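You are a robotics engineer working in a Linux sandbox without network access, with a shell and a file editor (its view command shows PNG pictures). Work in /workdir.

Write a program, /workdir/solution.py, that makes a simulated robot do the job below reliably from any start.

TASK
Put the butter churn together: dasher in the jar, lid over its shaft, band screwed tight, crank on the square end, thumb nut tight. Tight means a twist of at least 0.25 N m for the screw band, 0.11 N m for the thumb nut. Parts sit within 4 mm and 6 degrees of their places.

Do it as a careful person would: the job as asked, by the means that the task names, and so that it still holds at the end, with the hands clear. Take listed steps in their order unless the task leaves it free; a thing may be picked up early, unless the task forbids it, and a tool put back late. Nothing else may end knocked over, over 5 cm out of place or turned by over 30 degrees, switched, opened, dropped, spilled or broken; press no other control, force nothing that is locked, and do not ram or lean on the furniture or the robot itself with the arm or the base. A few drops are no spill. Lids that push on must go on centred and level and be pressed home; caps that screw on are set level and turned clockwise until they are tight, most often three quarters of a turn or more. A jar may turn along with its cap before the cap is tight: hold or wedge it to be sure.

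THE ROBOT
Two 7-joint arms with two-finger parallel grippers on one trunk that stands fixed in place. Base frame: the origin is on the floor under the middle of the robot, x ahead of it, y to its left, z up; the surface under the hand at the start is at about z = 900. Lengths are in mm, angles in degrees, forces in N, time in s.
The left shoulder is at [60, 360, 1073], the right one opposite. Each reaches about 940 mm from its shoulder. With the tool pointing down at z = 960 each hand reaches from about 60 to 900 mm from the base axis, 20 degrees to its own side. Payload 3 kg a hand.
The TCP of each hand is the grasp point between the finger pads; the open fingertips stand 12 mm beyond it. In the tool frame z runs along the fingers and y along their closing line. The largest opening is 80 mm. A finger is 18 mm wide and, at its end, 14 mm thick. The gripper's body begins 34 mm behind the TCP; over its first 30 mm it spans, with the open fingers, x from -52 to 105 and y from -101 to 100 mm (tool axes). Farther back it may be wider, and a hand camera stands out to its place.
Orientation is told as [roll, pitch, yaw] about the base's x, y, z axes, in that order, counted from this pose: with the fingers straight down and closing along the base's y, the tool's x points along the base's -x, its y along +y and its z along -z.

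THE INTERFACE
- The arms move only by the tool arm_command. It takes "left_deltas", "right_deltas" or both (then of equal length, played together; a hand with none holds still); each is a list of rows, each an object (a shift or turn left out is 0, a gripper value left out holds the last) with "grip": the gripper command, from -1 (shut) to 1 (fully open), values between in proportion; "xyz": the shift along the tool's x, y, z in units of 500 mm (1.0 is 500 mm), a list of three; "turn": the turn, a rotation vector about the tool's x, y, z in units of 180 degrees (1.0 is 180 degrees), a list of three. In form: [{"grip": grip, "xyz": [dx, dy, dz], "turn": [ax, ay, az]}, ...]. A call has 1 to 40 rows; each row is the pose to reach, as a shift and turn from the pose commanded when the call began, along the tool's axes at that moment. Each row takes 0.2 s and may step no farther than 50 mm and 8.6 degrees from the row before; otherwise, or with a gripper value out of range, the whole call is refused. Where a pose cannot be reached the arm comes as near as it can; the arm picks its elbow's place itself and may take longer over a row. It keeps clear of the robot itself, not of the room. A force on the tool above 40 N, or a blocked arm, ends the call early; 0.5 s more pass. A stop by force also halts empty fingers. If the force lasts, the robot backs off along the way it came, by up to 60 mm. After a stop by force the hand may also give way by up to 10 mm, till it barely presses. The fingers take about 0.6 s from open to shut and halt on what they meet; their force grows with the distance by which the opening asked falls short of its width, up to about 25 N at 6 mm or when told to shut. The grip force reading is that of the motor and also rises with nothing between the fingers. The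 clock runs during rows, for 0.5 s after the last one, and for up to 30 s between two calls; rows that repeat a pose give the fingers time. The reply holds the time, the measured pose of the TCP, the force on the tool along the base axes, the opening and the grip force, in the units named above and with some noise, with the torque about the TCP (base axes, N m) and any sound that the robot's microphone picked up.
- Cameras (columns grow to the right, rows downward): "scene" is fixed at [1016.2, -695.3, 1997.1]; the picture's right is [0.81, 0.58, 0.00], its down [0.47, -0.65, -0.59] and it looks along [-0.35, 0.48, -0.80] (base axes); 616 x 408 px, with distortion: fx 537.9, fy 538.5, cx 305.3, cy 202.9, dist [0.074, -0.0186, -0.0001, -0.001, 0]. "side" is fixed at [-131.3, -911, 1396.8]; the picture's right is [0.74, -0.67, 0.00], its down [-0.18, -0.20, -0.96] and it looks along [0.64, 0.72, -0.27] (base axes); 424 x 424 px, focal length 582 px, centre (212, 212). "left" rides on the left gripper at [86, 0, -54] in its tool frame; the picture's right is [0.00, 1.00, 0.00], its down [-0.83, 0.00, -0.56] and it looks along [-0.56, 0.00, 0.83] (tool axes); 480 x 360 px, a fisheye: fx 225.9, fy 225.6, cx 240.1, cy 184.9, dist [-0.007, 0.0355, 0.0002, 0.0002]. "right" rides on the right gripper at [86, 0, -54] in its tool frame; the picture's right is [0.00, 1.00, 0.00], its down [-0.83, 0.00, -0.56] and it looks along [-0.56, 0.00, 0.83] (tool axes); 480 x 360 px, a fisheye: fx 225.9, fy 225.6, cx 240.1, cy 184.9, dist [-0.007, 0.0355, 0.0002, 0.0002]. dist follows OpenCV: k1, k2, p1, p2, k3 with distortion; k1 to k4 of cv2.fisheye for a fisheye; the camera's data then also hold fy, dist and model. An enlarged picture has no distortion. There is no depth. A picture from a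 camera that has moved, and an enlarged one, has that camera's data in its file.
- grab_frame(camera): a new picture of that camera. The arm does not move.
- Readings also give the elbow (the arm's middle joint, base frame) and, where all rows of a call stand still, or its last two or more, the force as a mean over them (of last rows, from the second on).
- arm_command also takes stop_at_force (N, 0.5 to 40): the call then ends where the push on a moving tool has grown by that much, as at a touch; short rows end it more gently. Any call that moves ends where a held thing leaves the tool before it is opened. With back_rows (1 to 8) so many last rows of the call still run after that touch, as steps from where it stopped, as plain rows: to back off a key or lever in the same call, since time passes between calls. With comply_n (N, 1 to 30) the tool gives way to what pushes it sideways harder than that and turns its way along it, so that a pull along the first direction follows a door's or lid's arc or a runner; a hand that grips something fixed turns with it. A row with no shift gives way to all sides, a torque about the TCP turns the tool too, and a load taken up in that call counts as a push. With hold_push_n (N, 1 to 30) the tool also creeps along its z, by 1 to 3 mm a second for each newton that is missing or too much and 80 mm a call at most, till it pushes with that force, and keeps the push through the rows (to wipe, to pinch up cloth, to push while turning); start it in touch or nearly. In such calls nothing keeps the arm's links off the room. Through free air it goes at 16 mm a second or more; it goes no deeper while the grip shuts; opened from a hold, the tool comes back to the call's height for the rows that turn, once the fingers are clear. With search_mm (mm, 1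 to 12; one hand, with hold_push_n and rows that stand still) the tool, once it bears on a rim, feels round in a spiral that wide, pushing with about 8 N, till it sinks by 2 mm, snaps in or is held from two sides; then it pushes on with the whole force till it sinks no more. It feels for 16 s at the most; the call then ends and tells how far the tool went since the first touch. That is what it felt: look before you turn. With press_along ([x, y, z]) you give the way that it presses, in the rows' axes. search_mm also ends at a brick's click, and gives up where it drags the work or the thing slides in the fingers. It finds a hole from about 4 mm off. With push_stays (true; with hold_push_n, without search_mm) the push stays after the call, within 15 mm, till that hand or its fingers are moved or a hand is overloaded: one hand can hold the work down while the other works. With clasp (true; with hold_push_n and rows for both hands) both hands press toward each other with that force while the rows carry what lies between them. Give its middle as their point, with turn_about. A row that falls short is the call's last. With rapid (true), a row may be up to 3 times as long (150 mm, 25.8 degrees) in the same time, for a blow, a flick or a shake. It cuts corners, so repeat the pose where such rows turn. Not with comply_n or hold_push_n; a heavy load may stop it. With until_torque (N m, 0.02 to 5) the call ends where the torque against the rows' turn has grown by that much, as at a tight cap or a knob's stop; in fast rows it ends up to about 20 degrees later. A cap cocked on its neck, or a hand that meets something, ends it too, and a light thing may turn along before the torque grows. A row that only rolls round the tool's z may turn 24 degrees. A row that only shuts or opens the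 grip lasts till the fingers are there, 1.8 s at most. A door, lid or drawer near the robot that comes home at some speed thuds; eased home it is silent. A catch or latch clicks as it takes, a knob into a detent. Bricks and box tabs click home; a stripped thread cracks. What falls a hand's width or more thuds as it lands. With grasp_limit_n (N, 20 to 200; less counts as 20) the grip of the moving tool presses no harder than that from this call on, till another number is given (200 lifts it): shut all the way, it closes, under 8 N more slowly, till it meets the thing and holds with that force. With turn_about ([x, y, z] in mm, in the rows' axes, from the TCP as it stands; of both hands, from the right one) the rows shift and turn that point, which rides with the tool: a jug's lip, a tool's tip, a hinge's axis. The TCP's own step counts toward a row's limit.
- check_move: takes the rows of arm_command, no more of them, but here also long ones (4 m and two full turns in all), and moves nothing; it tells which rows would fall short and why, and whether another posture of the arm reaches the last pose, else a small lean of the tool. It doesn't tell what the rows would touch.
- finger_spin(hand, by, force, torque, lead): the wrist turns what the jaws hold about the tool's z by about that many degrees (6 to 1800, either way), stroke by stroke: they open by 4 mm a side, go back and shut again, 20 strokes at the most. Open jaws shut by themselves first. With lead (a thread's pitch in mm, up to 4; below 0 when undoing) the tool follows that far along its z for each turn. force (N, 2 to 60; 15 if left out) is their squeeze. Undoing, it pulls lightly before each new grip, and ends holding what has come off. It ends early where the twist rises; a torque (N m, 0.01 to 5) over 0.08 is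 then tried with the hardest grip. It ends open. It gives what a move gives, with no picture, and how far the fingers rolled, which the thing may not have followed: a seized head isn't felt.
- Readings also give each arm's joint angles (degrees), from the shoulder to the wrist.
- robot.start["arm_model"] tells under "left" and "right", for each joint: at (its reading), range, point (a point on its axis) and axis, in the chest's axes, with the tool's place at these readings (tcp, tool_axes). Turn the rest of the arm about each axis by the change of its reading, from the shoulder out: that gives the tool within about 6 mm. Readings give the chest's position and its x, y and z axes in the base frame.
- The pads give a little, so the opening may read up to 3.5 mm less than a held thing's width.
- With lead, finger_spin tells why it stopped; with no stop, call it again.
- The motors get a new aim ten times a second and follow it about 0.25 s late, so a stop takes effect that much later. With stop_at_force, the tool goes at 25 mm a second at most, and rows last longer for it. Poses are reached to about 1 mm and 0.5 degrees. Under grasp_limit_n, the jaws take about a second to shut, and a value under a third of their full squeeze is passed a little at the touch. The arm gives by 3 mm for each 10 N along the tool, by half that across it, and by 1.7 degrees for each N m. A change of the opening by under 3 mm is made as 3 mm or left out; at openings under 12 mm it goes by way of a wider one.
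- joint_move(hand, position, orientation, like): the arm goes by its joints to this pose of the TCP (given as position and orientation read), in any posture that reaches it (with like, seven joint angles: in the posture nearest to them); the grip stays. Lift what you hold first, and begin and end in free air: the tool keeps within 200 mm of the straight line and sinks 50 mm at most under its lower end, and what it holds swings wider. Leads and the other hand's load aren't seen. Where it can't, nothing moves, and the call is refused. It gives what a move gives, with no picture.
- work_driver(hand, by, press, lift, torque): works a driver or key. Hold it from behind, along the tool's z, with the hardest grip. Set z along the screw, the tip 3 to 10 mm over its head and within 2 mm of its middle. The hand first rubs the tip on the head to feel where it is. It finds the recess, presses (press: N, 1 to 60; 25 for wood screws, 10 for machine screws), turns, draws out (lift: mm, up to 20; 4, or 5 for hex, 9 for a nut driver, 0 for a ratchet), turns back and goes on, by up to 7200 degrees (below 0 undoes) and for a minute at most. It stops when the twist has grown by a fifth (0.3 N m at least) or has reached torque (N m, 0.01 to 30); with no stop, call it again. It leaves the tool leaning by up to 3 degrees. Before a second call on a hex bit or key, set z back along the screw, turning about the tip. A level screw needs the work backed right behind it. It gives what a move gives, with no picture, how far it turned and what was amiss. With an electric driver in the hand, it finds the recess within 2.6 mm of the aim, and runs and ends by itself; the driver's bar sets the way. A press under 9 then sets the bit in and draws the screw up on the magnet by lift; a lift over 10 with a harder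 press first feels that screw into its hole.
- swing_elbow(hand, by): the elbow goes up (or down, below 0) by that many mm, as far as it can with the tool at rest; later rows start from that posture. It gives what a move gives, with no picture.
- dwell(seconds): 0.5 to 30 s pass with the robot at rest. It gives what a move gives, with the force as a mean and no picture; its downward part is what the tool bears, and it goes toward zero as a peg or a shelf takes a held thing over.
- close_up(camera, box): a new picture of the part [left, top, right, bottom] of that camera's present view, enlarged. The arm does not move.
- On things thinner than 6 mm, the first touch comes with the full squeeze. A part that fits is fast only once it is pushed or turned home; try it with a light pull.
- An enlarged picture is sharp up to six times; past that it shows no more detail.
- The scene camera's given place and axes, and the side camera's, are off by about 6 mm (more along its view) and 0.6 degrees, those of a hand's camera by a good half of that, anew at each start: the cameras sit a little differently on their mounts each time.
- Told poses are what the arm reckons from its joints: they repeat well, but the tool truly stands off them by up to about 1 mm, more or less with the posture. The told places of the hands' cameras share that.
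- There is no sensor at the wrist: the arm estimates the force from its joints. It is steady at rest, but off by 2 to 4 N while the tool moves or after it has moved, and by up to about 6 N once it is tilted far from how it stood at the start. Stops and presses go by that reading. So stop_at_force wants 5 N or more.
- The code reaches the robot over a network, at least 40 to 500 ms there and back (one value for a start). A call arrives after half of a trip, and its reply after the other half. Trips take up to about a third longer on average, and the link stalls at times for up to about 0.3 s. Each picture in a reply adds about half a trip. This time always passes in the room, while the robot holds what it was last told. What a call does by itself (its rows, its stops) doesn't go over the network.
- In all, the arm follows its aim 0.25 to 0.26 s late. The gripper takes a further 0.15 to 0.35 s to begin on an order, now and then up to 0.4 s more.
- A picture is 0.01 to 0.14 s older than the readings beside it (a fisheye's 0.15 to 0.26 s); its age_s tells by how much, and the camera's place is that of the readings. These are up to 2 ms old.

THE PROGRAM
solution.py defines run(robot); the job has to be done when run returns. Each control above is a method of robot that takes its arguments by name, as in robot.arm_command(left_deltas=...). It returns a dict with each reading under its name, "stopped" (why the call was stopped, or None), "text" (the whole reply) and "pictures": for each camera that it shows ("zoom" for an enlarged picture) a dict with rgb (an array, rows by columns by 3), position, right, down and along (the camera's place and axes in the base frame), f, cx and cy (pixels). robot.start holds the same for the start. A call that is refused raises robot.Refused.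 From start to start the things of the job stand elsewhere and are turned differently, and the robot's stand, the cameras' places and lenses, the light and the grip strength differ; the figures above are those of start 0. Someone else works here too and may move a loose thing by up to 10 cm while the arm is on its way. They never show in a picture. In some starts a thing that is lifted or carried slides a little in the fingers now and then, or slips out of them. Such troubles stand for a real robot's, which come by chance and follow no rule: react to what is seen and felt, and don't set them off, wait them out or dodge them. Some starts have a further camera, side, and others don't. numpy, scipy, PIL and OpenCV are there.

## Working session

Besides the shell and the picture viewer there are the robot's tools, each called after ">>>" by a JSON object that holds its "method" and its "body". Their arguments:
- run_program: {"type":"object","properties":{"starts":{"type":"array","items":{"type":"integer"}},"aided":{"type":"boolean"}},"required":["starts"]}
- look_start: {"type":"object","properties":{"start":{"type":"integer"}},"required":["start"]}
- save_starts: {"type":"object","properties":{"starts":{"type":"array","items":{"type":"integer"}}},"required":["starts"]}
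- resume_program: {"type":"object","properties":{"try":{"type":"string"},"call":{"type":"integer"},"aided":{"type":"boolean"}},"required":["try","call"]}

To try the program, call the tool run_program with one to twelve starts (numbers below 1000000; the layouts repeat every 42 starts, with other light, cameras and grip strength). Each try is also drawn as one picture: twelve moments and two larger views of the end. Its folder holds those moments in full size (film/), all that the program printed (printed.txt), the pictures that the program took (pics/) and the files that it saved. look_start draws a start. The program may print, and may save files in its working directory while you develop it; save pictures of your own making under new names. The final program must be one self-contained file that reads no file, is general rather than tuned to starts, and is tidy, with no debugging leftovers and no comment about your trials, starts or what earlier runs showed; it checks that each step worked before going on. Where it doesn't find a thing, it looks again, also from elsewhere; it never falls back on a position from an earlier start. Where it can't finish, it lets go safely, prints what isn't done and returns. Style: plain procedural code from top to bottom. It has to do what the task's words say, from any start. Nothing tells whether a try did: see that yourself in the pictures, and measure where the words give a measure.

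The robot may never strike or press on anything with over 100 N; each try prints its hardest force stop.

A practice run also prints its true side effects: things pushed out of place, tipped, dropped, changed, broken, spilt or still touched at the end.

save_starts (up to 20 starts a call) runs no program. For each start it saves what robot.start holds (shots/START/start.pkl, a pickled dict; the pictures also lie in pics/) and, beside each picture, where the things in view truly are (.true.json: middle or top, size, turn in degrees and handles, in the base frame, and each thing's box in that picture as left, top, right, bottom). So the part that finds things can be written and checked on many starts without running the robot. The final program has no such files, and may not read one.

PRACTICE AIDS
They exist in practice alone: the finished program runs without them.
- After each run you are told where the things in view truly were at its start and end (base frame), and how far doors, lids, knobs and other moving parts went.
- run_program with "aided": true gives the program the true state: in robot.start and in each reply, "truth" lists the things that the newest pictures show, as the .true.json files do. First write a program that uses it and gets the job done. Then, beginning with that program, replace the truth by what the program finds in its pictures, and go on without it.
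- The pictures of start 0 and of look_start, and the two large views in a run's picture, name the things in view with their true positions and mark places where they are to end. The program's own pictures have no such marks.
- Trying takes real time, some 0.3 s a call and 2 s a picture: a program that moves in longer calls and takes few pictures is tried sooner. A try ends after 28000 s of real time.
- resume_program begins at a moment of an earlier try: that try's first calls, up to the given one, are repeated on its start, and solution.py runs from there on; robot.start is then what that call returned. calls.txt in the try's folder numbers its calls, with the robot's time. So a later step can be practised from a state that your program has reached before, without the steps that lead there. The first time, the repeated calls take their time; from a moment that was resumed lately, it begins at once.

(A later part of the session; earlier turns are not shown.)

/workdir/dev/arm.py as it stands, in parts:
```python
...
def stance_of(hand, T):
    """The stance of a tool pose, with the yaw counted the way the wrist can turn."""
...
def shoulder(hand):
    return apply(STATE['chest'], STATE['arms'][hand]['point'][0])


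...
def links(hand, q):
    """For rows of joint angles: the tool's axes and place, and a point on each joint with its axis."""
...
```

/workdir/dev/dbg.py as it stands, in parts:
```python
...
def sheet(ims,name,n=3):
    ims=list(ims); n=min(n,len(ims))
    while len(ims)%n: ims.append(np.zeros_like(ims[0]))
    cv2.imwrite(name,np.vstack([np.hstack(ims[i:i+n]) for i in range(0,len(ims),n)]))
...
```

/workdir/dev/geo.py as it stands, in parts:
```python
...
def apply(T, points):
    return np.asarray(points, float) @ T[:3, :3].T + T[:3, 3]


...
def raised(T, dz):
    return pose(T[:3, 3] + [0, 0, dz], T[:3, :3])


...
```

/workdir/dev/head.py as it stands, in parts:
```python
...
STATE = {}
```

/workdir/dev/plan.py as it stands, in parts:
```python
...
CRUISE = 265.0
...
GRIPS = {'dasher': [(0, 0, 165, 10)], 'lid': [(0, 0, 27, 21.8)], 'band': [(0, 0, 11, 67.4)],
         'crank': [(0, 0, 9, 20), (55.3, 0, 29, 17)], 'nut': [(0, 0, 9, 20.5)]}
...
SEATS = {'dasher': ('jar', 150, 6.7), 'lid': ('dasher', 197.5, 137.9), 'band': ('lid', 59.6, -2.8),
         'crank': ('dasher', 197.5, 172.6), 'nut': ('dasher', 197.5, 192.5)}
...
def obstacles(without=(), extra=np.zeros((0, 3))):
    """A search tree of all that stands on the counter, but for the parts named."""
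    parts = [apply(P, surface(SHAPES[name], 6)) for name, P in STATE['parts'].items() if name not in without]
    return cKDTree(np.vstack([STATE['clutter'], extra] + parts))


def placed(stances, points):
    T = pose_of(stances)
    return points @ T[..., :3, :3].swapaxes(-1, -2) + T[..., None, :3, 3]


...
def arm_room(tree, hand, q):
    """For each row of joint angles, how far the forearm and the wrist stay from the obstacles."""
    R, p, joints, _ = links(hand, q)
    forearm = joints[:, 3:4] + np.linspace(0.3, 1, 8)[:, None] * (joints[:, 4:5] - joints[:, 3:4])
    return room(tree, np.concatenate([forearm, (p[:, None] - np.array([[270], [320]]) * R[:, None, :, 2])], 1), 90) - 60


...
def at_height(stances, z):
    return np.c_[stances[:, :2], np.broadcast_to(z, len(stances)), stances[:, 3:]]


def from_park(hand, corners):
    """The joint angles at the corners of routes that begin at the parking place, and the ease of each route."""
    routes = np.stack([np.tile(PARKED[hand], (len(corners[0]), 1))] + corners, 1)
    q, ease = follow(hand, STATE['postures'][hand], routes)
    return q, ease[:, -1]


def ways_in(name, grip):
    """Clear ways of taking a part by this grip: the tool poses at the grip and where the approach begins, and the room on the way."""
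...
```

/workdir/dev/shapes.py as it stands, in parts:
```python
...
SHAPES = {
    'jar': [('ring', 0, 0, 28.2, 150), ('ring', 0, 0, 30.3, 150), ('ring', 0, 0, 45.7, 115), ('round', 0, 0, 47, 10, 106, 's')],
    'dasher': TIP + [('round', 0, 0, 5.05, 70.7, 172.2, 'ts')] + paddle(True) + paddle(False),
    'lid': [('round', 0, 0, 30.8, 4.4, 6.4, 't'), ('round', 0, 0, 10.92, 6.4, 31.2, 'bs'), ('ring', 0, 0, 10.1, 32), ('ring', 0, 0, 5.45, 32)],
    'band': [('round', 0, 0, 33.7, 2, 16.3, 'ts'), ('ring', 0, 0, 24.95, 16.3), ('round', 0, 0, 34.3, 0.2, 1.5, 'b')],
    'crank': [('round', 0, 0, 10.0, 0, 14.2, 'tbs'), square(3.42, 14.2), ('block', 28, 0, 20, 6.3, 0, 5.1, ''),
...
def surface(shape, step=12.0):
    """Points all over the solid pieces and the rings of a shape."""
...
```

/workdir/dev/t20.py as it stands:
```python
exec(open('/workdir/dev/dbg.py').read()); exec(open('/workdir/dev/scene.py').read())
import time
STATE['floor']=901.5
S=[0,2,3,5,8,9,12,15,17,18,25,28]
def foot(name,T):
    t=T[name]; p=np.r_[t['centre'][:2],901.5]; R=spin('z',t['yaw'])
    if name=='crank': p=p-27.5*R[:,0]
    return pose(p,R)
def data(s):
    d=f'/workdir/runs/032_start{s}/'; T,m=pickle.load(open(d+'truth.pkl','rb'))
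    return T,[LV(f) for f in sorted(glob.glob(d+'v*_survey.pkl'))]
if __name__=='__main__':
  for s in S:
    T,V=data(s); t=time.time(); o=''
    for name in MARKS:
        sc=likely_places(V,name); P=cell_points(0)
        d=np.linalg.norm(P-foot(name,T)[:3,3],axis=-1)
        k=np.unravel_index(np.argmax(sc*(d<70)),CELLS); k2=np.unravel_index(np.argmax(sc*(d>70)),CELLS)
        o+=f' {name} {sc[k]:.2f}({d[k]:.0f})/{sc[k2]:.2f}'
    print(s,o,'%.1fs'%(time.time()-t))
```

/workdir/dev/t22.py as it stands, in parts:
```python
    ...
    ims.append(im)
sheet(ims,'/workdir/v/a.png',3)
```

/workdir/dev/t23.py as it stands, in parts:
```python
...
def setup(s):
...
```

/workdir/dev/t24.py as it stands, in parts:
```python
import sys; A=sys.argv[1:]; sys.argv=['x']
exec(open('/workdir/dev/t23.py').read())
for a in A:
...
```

```bash
cd /workdir/dev && time python3 t23.py go 2>&1 | tail -90
```

```text
start 0 [662. -11.] [707, 695] 23102
  dasher left  cost 9.3 pick [ 789.   -8. 1069.  -60.   25.] via [-35.  61.  84.] place yaw -56 [20. 30.] 4.2s
  lid    left  cost 0.3 pick [673. 147. 932.  45.  -0.] via [  0.   0. 110.] place yaw 49 [30. 27.] 4.4s
  band   right cost 16.5 pick [ 713. -318.  918. -105.  -42.] via [-18. -68.  84.] place yaw -77 [16. 30.] 1.9s
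  crank  right cost 12.9 pick [ 704. -185.  917.   94.  -15.] via [  0.   0. 110.] place yaw 189 [21. 46.] 0.5s
   nut NONE [ 770. -102.]
start 2 [755.  25.] [771, 794] 16276
  dasher left  cost 3.3 pick [ 768.  181. 1069. -195.  -30.] via [  0.   0. 110.] place yaw -196 [30. 31.] 3.7s
  lid    left  cost 2.1 pick [ 772.  282.  931. -180.  -15.] via [  0.   0. 110.] place yaw -177 [30. 33.] 6.1s
   band NONE [ 796. -121.]
  crank  right cost 9.5 pick [ 696. -158.  918.   80.   25.] via [-12. -70.  84.] place yaw 24 [30. 13.] 0.7s
   nut NONE [ 907. -127.]
start 3 [508. 197.] [476, 714] 32629
  dasher left  cost 0.3 pick [ 586.   72. 1070.    0.   -0.] via [  0.   0. 110.] place yaw -1 [30. 43.] 6.0s
  lid    right cost 1.7 pick [ 667. -127.  932.  210.   -0.] via [  0.   0. 110.] place yaw 211 [30. 22.] 4.3s
  band   right cost 16.6 pick [ 540. -214.  918.  120.  -42.] via [-35.  61.  84.] place yaw 143 [16. 29.] 3.3s
  crank  left  cost 1.3 pick [ 568.  -54.  916. -132.   -0.] via [  0.   0. 110.] place yaw -130 [30. 44.] 2.0s
  nut    left  cost 0.6 pick [ 667.  -13.  916. -150.   -0.] via [  0.   0. 110.] place yaw -139 [30. 34.] 5.6s
start 5 [762. -71.] [823, 759] 15718
  dasher left  cost 4.7 pick [ 684.  195. 1069. -195.  -42.] via [  0.   0. 110.] place yaw -194 [30. 28.] 3.8s
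  lid    right cost 3.3 pick [724.  82. 931. 165. -15.] via [-68.  18.  84.] place yaw 154 [30. 28.] 3.5s
  band   right cost 15.5 pick [ 695. -225.  918.  180.  -42.] via [  0.   0. 110.] place yaw 187 [16. 40.] 2.0s
   crank NONE [ 788.  -253.5]
  nut    right cost 3.3 pick [ 708. -351.  917.  180.  -15.] via [-71.   0.  84.] place yaw 179 [30. 30.] 2.8s
start 8 [649.   1.] [689, 691] 27006
  dasher left  cost 1.8 pick [ 720.  129. 1069.   15.   15.] via [  0.   0. 110.] place yaw 17 [30. 26.] 4.8s
  lid    left  cost 0.4 pick [ 591.  168.  932. -195.   -0.] via [  0.   0. 110.] place yaw -191 [30. 34.] 4.9s
   RELAY band right (0, 0, 11, 67.4) cost 34.0 pick [ 734. -184.  918.  165.  -30.] via [-68.  18.  84.] to [639. 192. 918. 185. -30.] over 1158 [13. 37.]
  band   left  cost 14.6 pick [641. 194. 918.  60. -42.] via [  0.   0. 110.] place yaw 57 [16. 38.] 9.8s
  crank  right cost 8.2 pick [ 716. -291.  918.  149.  -42.] via [-89.  53.  38.] place yaw 171 [30. 42.] 0.3s
  nut    right cost 25.4 pick [746. -64. 918.  90.  25.] via [  0.   0. 110.] place yaw 89 [15. 37.] 1.8s
start 9 [555.  68.] [574, 654] 34876
  dasher left  cost 0.3 pick [ 644.  200. 1070.   60.   -0.] via [  0.   0. 110.] place yaw 54 [30. 30.] 4.6s
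  lid    left  cost 0.4 pick [545. 256. 932.  45.  -0.] via [  0.   0. 110.] place yaw 53 [30. 29.] 6.3s
  band   right cost 21.1 pick [ 596. -170.  918.  135.  -42.] via [-50.  50.  84.] place yaw 145 [16. 45.] 2.0s
   RELAY crank left (55.3, 0, 29, 17) cost 1.4 pick [ 684.  110.  934. -135.   -0.] via [  0.   0. 110.] to [554. 266. 934. -37.  -0.] over 978 [30. 38.]
  crank  left  cost 1.5 pick [608. 256. 916.  -1.  -0.] via [  0.   0. 110.] place yaw -31 [30. 45.] 4.2s
  nut    left  cost 6.0 pick [ 577.  -48.  918. -135.  -42.] via [-50. -50.  84.] place yaw -121 [30. 53.] 1.7s
start 12 [761.  63.] [761, 818] 32909
  dasher left  cost 3.4 pick [ 826.  176. 1069. -195.  -30.] via [  0.   0. 110.] place yaw -203 [30. 33.] 4.4s
  lid    left  cost 2.0 pick [ 741.  276.  931. -165.  -15.] via [  0.   0. 110.] place yaw -174 [30. 38.] 6.9s
  band   left  cost 14.8 pick [ 650. -132.  918. -210.  -42.] via [  0.   0. 110.] place yaw -209 [16. 32.] 2.6s
   crank NONE [ 730.32 -103.65]
  nut    left  cost 41.1 pick [ 723. -169.  918. -165.  -42.] via [-68. -18.  84.] place yaw -239 [16.  9.] 0.8s
start 15 [ 636. -123.] [751, 622] 32182
  dasher right cost 3.0 pick [ 756.   48. 1069.   45.   15.] via [-50. -50.  84.] place yaw 53 [30. 26.] 4.2s
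  lid    right cost 1.6 pick [662. 141. 932.  60.  -0.] via [-35. -61.  84.] place yaw 68 [30. 27.] 5.3s
   band NONE [ 756. -120.]
  crank  right cost 4.7 pick [ 629. -370.  918.   90.   25.] via [  0. -71.  84.] place yaw 58 [30. 50.] 1.7s
  nut    right cost 9.8 pick [ 796. -246.  917.  120.  -15.] via [-35.  61.  84.] place yaw 158 [29. 37.] 2.9s
start 17 [586. 279.] [532, 827] 39361
  dasher left  cost 0.2 pick [ 701.  246. 1070.    0.   -0.] via [  0.   0. 110.] place yaw -2 [30. 36.] 6.3s
  lid    left  cost 2.8 pick [592. 170. 931.  60.  25.] via [  0.   0. 110.] place yaw 65 [30. 43.] 3.4s
  band   right cost 14.9 pick [608.  13. 918. 180. -42.] via [  0.   0. 110.] place yaw 191 [16. 38.] 10.0s
   RELAY crank left (55.3, 0, 29, 17) cost 17.8 pick [ 671. -177.  933.   15.   25.] via [-100.  -27.   38.] to [530.  30. 933.  77.  25.] over 978 [29. 23.]
  crank  left  cost 1.5 pick [576.   0. 916. -45.  -0.] via [  0.   0. 110.] place yaw -69 [30. 52.] 3.6s
  nut    left  cost 1.6 pick [749.  43. 916. -60.  -0.] via [-35.  61.  84.] place yaw -51 [30. 38.] 8.1s
start 18 [752.  45.] [760, 802] 13457
  dasher left  cost 3.4 pick [ 808.  200. 1069. -195.  -30.] via [  0.   0. 110.] place yaw -198 [30. 30.] 5.5s
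  lid    left  cost 1.8 pick [ 704.  208.  931. -195.  -15.] via [  0.   0. 110.] place yaw -193 [30. 28.] 7.9s
   band NONE [ 809. -241.]
   crank NONE [ 887.05 -203.  ]
  nut    right cost 16.0 pick [ 808. -334.  918.  165.  -42.] via [-68.  18.  84.] place yaw 165 [16. 45.] 2.1s
start 25 [710.  81.] [707, 785] 19083
  dasher left  cost 2.1 pick [ 792.  309. 1069. -180.  -15.] via [  0.   0. 110.] place yaw -172 [30. 30.] 4.3s
  lid    left  cost 8.4 pick [829. 170. 931. 105. -42.] via [-27. 100.  38.] place yaw 83 [30. 22.] 3.8s
  band   right cost 34.5 pick [ 751.  -51.  918. -105.  -42.] via [ -27. -100.   38.] place yaw -88 [16. 11.] 1.0s
   crank NONE [898.41  38.84]
   nut NONE [ 820. -130.]
start 28 [663. -98.] [757, 657] 34285
   dasher NONE [574.   4.]
  lid    right cost 1.7 pick [679.  82. 932. 165.  -0.] via [-68.  18.  84.] place yaw 158 [30. 27.] 5.6s
  band   right cost 35.2 pick [ 619. -292.  918.  -90.  -42.] via [  0. -71.  84.] place yaw -95 [11. 28.] 1.1s
   crank NONE [ 784.35 -195.87]
  nut    right cost 0.4 pick [ 537. -138.  916.   45.   -0.] via [  0.   0. 110.] place yaw 44 [30. 38.] 3.2s
real	5m27.144s
user	5m13.394s
sys	0m13.740s
```

```bash
cd /workdir/dev && cat > t25.py <<'E'
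import sys; A=sys.argv[1:]; sys.argv=['x']
exec(open('/workdir/dev/t23.py').read())
ims=[]
for s in A:
    setup(int(s)); C=STATE['clutter']
    im=np.full((560,520,3),255,np.uint8)
    px=lambda p:(int((340-p[1])*0.7)+20,int((1150-p[0])*0.7))
    for p in C[np.argsort(C[:,2])]:
        h=(p[2]-900)/200; c=cv2.applyColorMap(np.uint8([[min(h,1)*255]]),cv2.COLORMAP_JET)[0,0].tolist(); u=px(p)
        cv2.rectangle(im,(u[0]-2,u[1]-2),(u[0]+2,u[1]+2),c,-1)
    for n,P in STATE['parts'].items():
        for q in apply(P,surface(SHAPES[n],4)): cv2.circle(im,px(q),1,(0,0,0),-1)
        cv2.putText(im,n,px(P[:3,3]+[-25,10,0]),0,.45,(255,0,255),1)
    cv2.putText(im,s,(10,540),0,1,(0,0,0),2); ims.append(cv2.copyMakeBorder(im,1,1,1,1,0))
sheet(ims,'/workdir/v/a.png',4)
E
python3 t25.py 0 2 5 12 15 18 25 28
```

```text
(no output)
```

View /workdir/v/a.png

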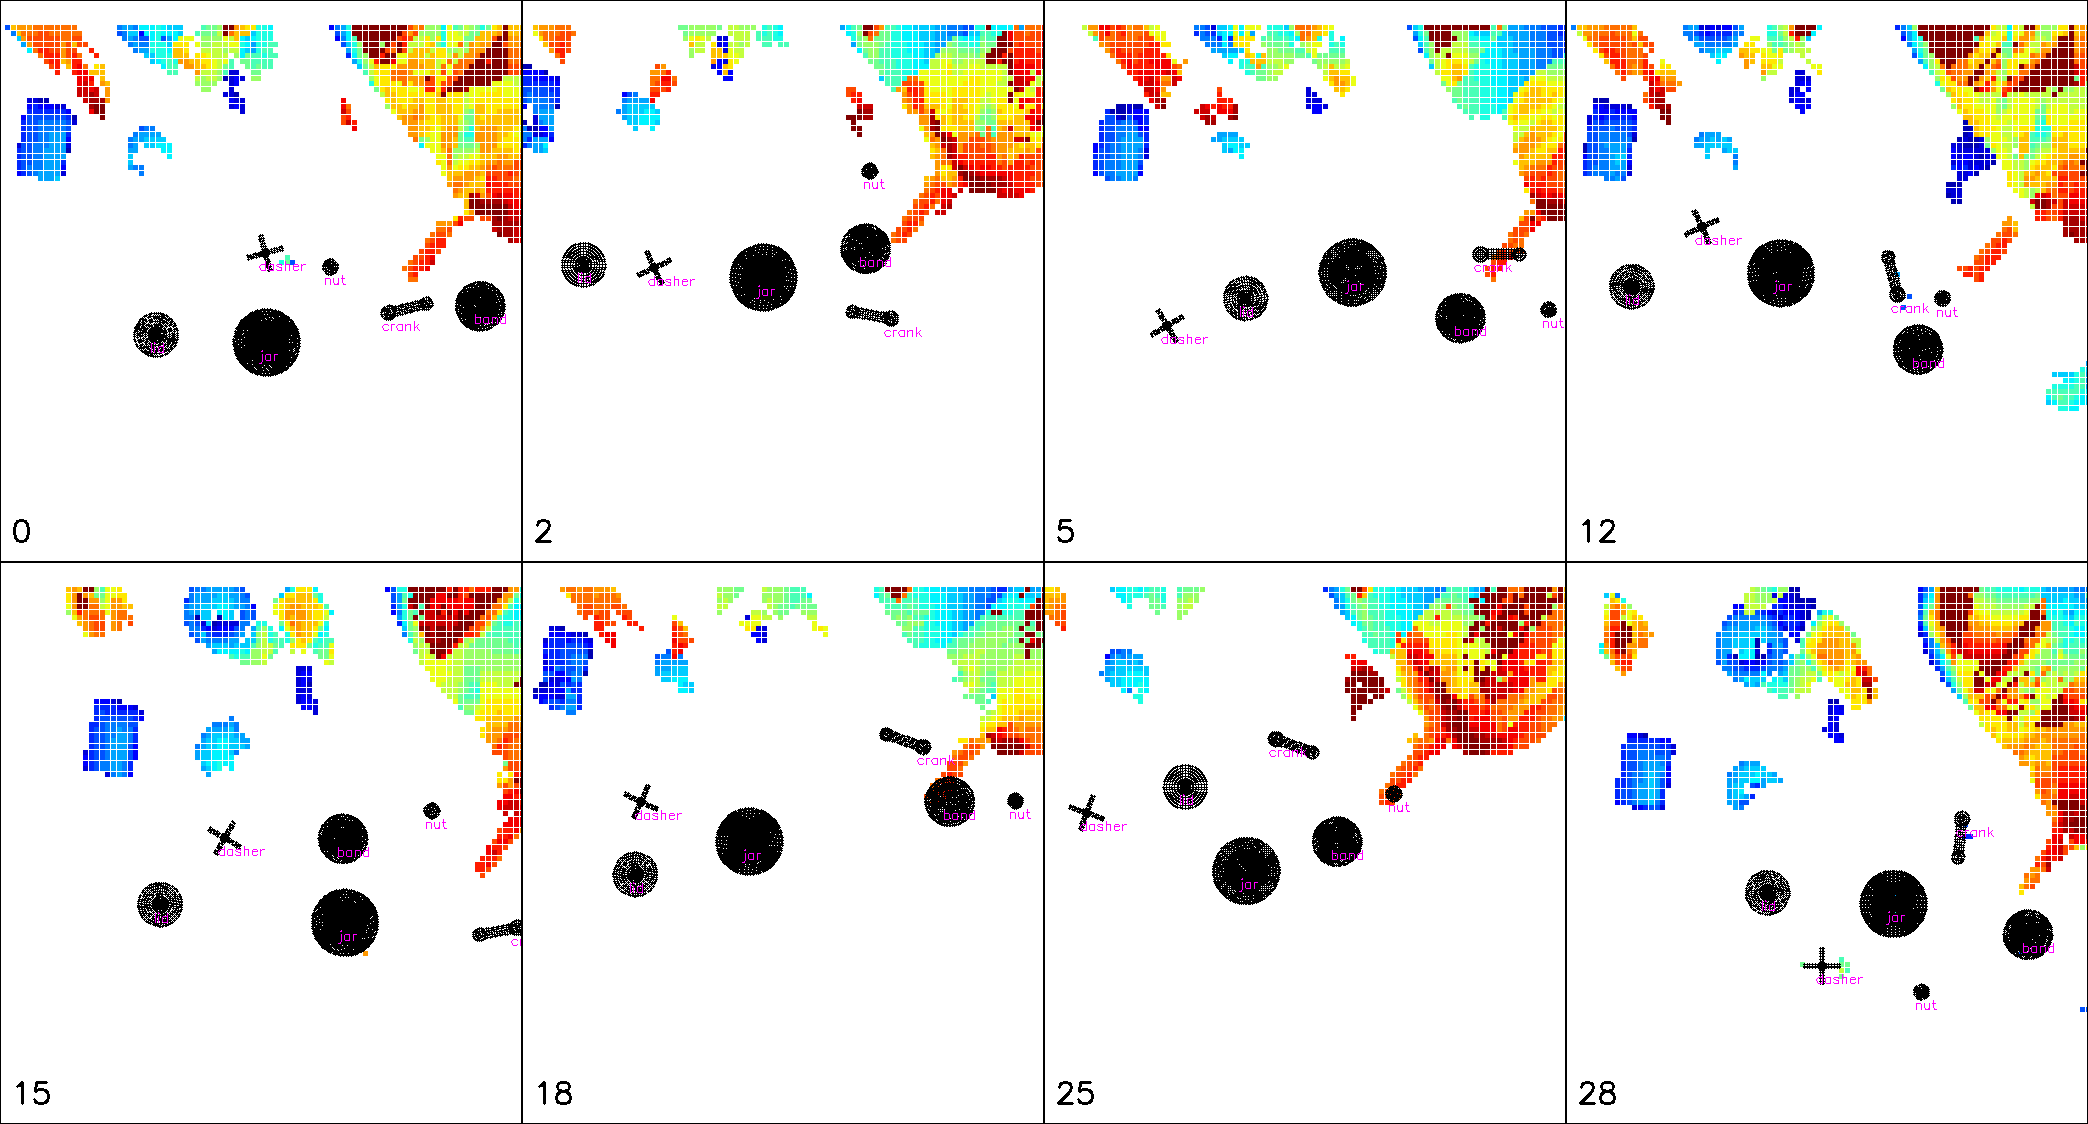

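```bash
cd /workdir/dev && cat > t26.py <<'E'
import sys; sys.argv=['x']
exec(open('/workdir/dev/t23.py').read())
setup(15); name='band'
for n in SEATS:
    if n==name: break
    g,e,z=SEATS[n]; STATE['parts'][n]=raised(STATE['parts'][g],z)
holds, starts, clearance, cost = ways_in(name,GRIPS[name][0])
hand='right'
hold, start = stance_of(hand, holds), stance_of(hand, starts)
q, ease = from_park(hand, [at_height(start, np.maximum(start[:, 2], STATE['floor'] + CRUISE)), start, hold])
ar=arm_room(obstacles(), hand, q[:, -1])
for k in np.argsort(-clearance)[:25]: print(hold[k].round(),(start[k]-hold[k])[:3].round(),round(clearance[k]),round(ease[k]),round(ar[k]),q[k].round().tolist())
print(STATE['arms'][hand]['range'])
E
python3 t26.py
```

```text
[ 757. -119.  918.   45.  -42.    0.] [  0.   0. 110.] 30 -1116 30 [[-20.0, 49.0, 68.0, 81.0, -12.0, 138.0, 9.0], [23.0, 66.0, 30.0, 17.0, -34.0, 140.0, -0.0], [49.0, 55.0, -29.0, 52.0, 6.0, 99.0, -39.0]]
[ 757. -120.  918.  165.   15.    0.] [  0.   0. 110.] 30 -185 -3 [[11.0, 48.0, 19.0, 32.0, -7.0, 114.0, -141.0], [13.0, 67.0, 18.0, 18.0, -8.0, 109.0, -145.0], [17.0, 85.0, 17.0, -1.0, -9.0, 108.0, -147.0]]
[ 757. -120.  918.  150.   15.    0.] [  0.   0. 110.] 30 -163 2 [[13.0, 55.0, 14.0, 9.0, -8.0, 125.0, -130.0], [15.0, 73.0, 16.0, 5.0, -4.0, 112.0, -131.0], [17.0, 89.0, 15.0, -7.0, -5.0, 108.0, -133.0]]
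[ 757. -120.  918.  165.   25.   -0.] [  0.   0. 110.] 30 -300 30 [[-26.0, 15.0, 29.0, 59.0, 13.0, 84.0, -138.0], [-2.0, 55.0, 38.0, 48.0, -15.0, 104.0, -137.0], [5.0, 56.0, 18.0, 56.0, -2.0, 91.0, -145.0]]
[ 757. -121.  918.  150.   25.    0.] [  0.   0. 110.] 30 -175 27 [[20.0, 81.0, 15.0, -2.0, 1.0, 149.0, -121.0], [9.0, 67.0, 21.0, 20.0, -1.0, 111.0, -129.0], [11.0, 78.0, 21.0, 15.0, -2.0, 105.0, -132.0]]
[ 757. -121.  918.  135.   25.    0.] [  0.   0. 110.] 30 -165 19 [[9.0, 53.0, 17.0, 16.0, 3.0, 123.0, -113.0], [9.0, 72.0, 29.0, 10.0, -5.0, 111.0, -115.0], [13.0, 87.0, 28.0, -3.0, -6.0, 108.0, -119.0]]
[ 757. -120.  918.  210.   15.    0.] [  0.   0. 110.] 30 -401 -14 [[26.0, 55.0, -8.0, 19.0, 4.0, 120.0, -189.0], [23.0, 61.0, -11.0, 28.0, 6.0, 106.0, -193.0], [23.0, 59.0, -7.0, 48.0, 3.0, 89.0, -192.0]]
[ 757. -120.  918.  180.   15.    0.] [  0.   0. 110.] 30 -171 -10 [[26.0, 82.0, 10.0, -2.0, -12.0, 150.0, -160.0], [11.0, 55.0, 15.0, 40.0, -7.0, 100.0, -158.0], [17.0, 82.0, 10.0, 4.0, -5.0, 108.0, -161.0]]
[ 757. -120.  918.  195.   15.    0.] [  0.   0. 110.] 30 -644 -3 [[-12.0, 7.0, -11.0, 65.0, 28.0, 83.0, -147.0], [15.0, 55.0, 8.0, 39.0, -5.0, 101.0, -174.0], [16.0, 59.0, 7.0, 47.0, -4.0, 89.0, -175.0]]
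[ 757. -119.  918.  210.   25.    0.] [  0.   0. 110.] 30 -343 -32 [[26.0, 68.0, 14.0, 10.0, -23.0, 142.0, -185.0], [27.0, 80.0, 32.0, 4.0, -42.0, 133.0, -193.0], [21.0, 78.0, -6.0, 13.0, 2.0, 114.0, -191.0]]
[ 757. -119.  918.  225.   25.   -0.] [  0.   0. 110.] 30 -323 -21 [[32.0, 79.0, 4.0, 2.0, -25.0, 156.0, -212.0], [17.0, 57.0, 17.0, 34.0, -23.0, 113.0, -200.0], [14.0, 109.0, -10.0, -10.0, 3.0, 144.0, -205.0]]
[ 757. -119.  918.  225.   15.    0.] [  0.   0. 110.] 30 -366 -19 [[27.0, 58.0, -10.0, 16.0, 3.0, 121.0, -204.0], [26.0, 55.0, -13.0, 39.0, 4.0, 100.0, -208.0], [28.0, 57.0, -13.0, 51.0, 5.0, 86.0, -207.0]]
[ 757. -120.  918.  195.   25.   -0.] [  0.   0. 110.] 30 -509 -57 [[26.0, 46.0, 26.0, 32.0, -7.0, 127.0, -160.0], [20.0, 76.0, 22.0, 8.0, -22.0, 128.0, -172.0], [22.0, 91.0, 17.0, -2.0, -17.0, 126.0, -177.0]]
[ 757. -121.  918.  150.   25.    0.] [ 61. -35.  84.] 30 -688 30 [[13.0, 63.0, 24.0, 12.0, -15.0, 127.0, -122.0], [2.0, 70.0, 38.0, 30.0, -21.0, 110.0, -129.0], [4.0, 67.0, 28.0, 38.0, -7.0, 95.0, -130.0]]
[ 757. -121.  918.  135.   25.    0.] [ 50. -50.  84.] 30 -347 20 [[-34.0, 16.0, 28.0, 60.0, 15.0, 77.0, -125.0], [34.0, 107.0, 25.0, -9.0, -15.0, 141.0, -127.0], [13.0, 87.0, 22.0, -3.0, -1.0, 108.0, -118.0]]
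[ 757. -121.  918.  -45.  -42.    0.] [  0.   0. 110.] 30 -415 -1 [[-10.0, 50.0, 47.0, 41.0, 8.0, 108.0, 80.0], [6.0, 78.0, 42.0, 6.0, -4.0, 119.0, 69.0], [5.0, 83.0, 37.0, 9.0, -1.0, 112.0, 63.0]]
[ 757. -120.  918.  165.   15.    0.] [ 68. -18.  84.] 30 -553 -4 [[22.0, 70.0, 20.0, 9.0, -21.0, 131.0, -140.0], [27.0, 92.0, 30.0, 1.0, -32.0, 126.0, -153.0], [17.0, 85.0, 20.0, -1.0, -12.0, 108.0, -147.0]]
[ 757. -120.  918.  165.   25.   -0.] [ 68. -18.  84.] 30 -546 21 [[42.0, 85.0, 7.0, -4.0, -48.0, 158.0, -143.0], [4.0, 64.0, 42.0, 36.0, -29.0, 111.0, -137.0], [13.0, 77.0, 16.0, 15.0, -2.0, 110.0, -146.0]]
[ 757. -120.  918.  195.   15.    0.] [68. 18. 84.] 30 -707 -19 [[43.0, 81.0, 15.0, 3.0, -44.0, 150.0, -182.0], [18.0, 55.0, 38.0, 31.0, -13.0, 110.0, -164.0], [19.0, 81.0, -1.0, 7.0, 2.0, 107.0, -176.0]]
[ 757. -120.  918.  180.   15.    0.] [71.  0. 84.] 30 -1182 6 [[62.0, 87.0, 15.0, -11.0, -33.0, 159.0, -136.0], [-26.0, 27.0, 28.0, 61.0, 0.0, 65.0, -142.0], [14.0, 58.0, 8.0, 49.0, -2.0, 87.0, -161.0]]
[ 757. -119.  918.  225.   15.    0.] [50. 50. 84.] 30 -527 -19 [[46.0, 79.0, 16.0, 4.0, -48.0, 150.0, -207.0], [8.0, 54.0, 35.0, 44.0, -36.0, 101.0, -191.0], [27.0, 57.0, -12.0, 51.0, 3.0, 86.0, -207.0]]
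[ 757. -119.  918.  210.   25.    0.] [61. 35. 84.] 30 -1032 -31 [[11.0, 53.0, 45.0, 27.0, -12.0, 126.0, -140.0], [45.0, 96.0, -1.0, -8.0, -60.0, 158.0, -214.0], [21.0, 75.0, -0.0, 18.0, -4.0, 112.0, -190.0]]
[ 757. -120.  918.  210.   15.    0.] [61. 35. 84.] 30 -1034 -13 [[70.0, 89.0, -19.0, -11.0, -47.0, 157.0, -210.0], [23.0, 86.0, 13.0, 7.0, -17.0, 124.0, -193.0], [21.0, 59.0, -3.0, 48.0, -0.0, 89.0, -191.0]]
[ 757. -120.  918.  195.   25.   -0.] [68. 18. 84.] 30 -591 -6 [[8.0, 79.0, 43.0, -38.0, 6.0, 174.0, -143.0], [10.0, 75.0, -9.0, 2.0, 17.0, 131.0, -178.0], [18.0, 64.0, 1.0, 37.0, 1.0, 104.0, -176.0]]
[ 757. -120.  918.  150.   15.    0.] [ 61. -35.  84.] 30 -660 3 [[7.0, 45.0, 13.0, 26.0, -10.0, 116.0, -134.0], [6.0, 39.0, 11.0, 68.0, 4.0, 84.0, -136.0], [16.0, 89.0, 12.0, -7.0, -1.0, 108.0, -132.0]]
[[-164.0, 164.0], [-99.0, 99.0], [-164.0, 164.0], [6.0, 174.0], [-164.0, 164.0], [-33.0, 179.0], [-209.0, 119.0]]
```

```bash
cd /workdir/dev && cat > t26.py <<'E'
import sys; sys.argv=['x']
exec(open('/workdir/dev/t23.py').read())
setup(15); hand='right'
q=np.array([[0,30,0,e,0,100,0.] for e in (6,14,20,28,40,50,60)])
R,p,J,A=links(hand,q)
print(np.linalg.norm(J[:,5]-shoulder(hand),axis=1), np.linalg.norm(J[:,4]-shoulder(hand),axis=1))
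print([(R[0].T@(J[0,k]-p[0])).round() for k in range(7)])
for z in (915,1000,1100,1166,1250):
  for yaw,lean in ((180,0),(180,-20),(180,-42),(90,-42),(0,25)):
    rs=np.arange(600,1000,5.); st=np.c_[60+rs,-360+0*rs,z+0*rs,yaw+0*rs,lean+0*rs,0*rs]
    q,e=from_park(hand,[st*[0,1,1,1,1,1]+[600,0,0,0,0,0],st]); o=''
    for el in (50,35,28,20):
        k=np.argmax(q[:,-1,3]<el); w=placed(st[k:k+1],np.array([[0,0,-210.]]))[0,0]; o+=f' {rs[k]:.0f}/{np.linalg.norm(w-shoulder(hand)):.0f}'
    print(z,yaw,lean,o)
E
python3 t26.py
```

```text
[707.62 714.87 718.05 719.24 714.53 704.66 689.49] [707.62 714.87 718.05 719.24 714.53 704.66 689.49]
[array([778.,   0., -51.]), array([778.,   0., -51.]), array([ 475.,    0., -138.]), array([452.,   0., -59.]), array([  88.,   -0., -207.]), array([  88.,   -0., -207.]), array([  -0.,    0., -100.])]
915 180 0  795/797 805/807 810/812 815/817
915 180 -20  860/789 875/804 880/809 880/809
915 180 -42  785/644 795/654 800/659 800/659
915 90 -42  780/792 795/807 800/812 800/812
915 0 25  875/787 890/802 890/802 895/807
1000 180 0  785/797 795/807 800/812 800/812
1000 180 -20  855/793 870/808 875/813 875/813
1000 180 -42  910/774 925/789 930/794 930/794
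1000 90 -42  775/792 790/807 790/807 795/811
1000 0 25  870/790 885/805 890/810 890/810
1100 180 0  755/791 770/806 775/810 775/810
1100 180 -20  835/795 850/810 850/810 855/815
1100 180 -42  900/781 915/796 920/801 920/801
1100 90 -42  755/789 770/804 775/809 775/809
1100 0 25  850/792 865/806 870/811 870/811
1166 180 0  730/790 745/804 745/804 760/818
1166 180 -20  810/793 825/807 830/812 835/816
1166 180 -42  885/785 900/799 905/804 905/804
1166 90 -42  730/784 750/803 750/803 755/807
1166 0 25  830/793 845/808 850/812 850/812
1250 180 0  680/782 695/795 700/800 700/800
1250 180 -20  775/797 790/810 790/810 795/814
1250 180 -42  855/788 870/802 875/806 880/811
1250 90 -42  695/783 710/797 715/801 715/801
1250 0 25  795/796 810/809 810/809 815/814
```

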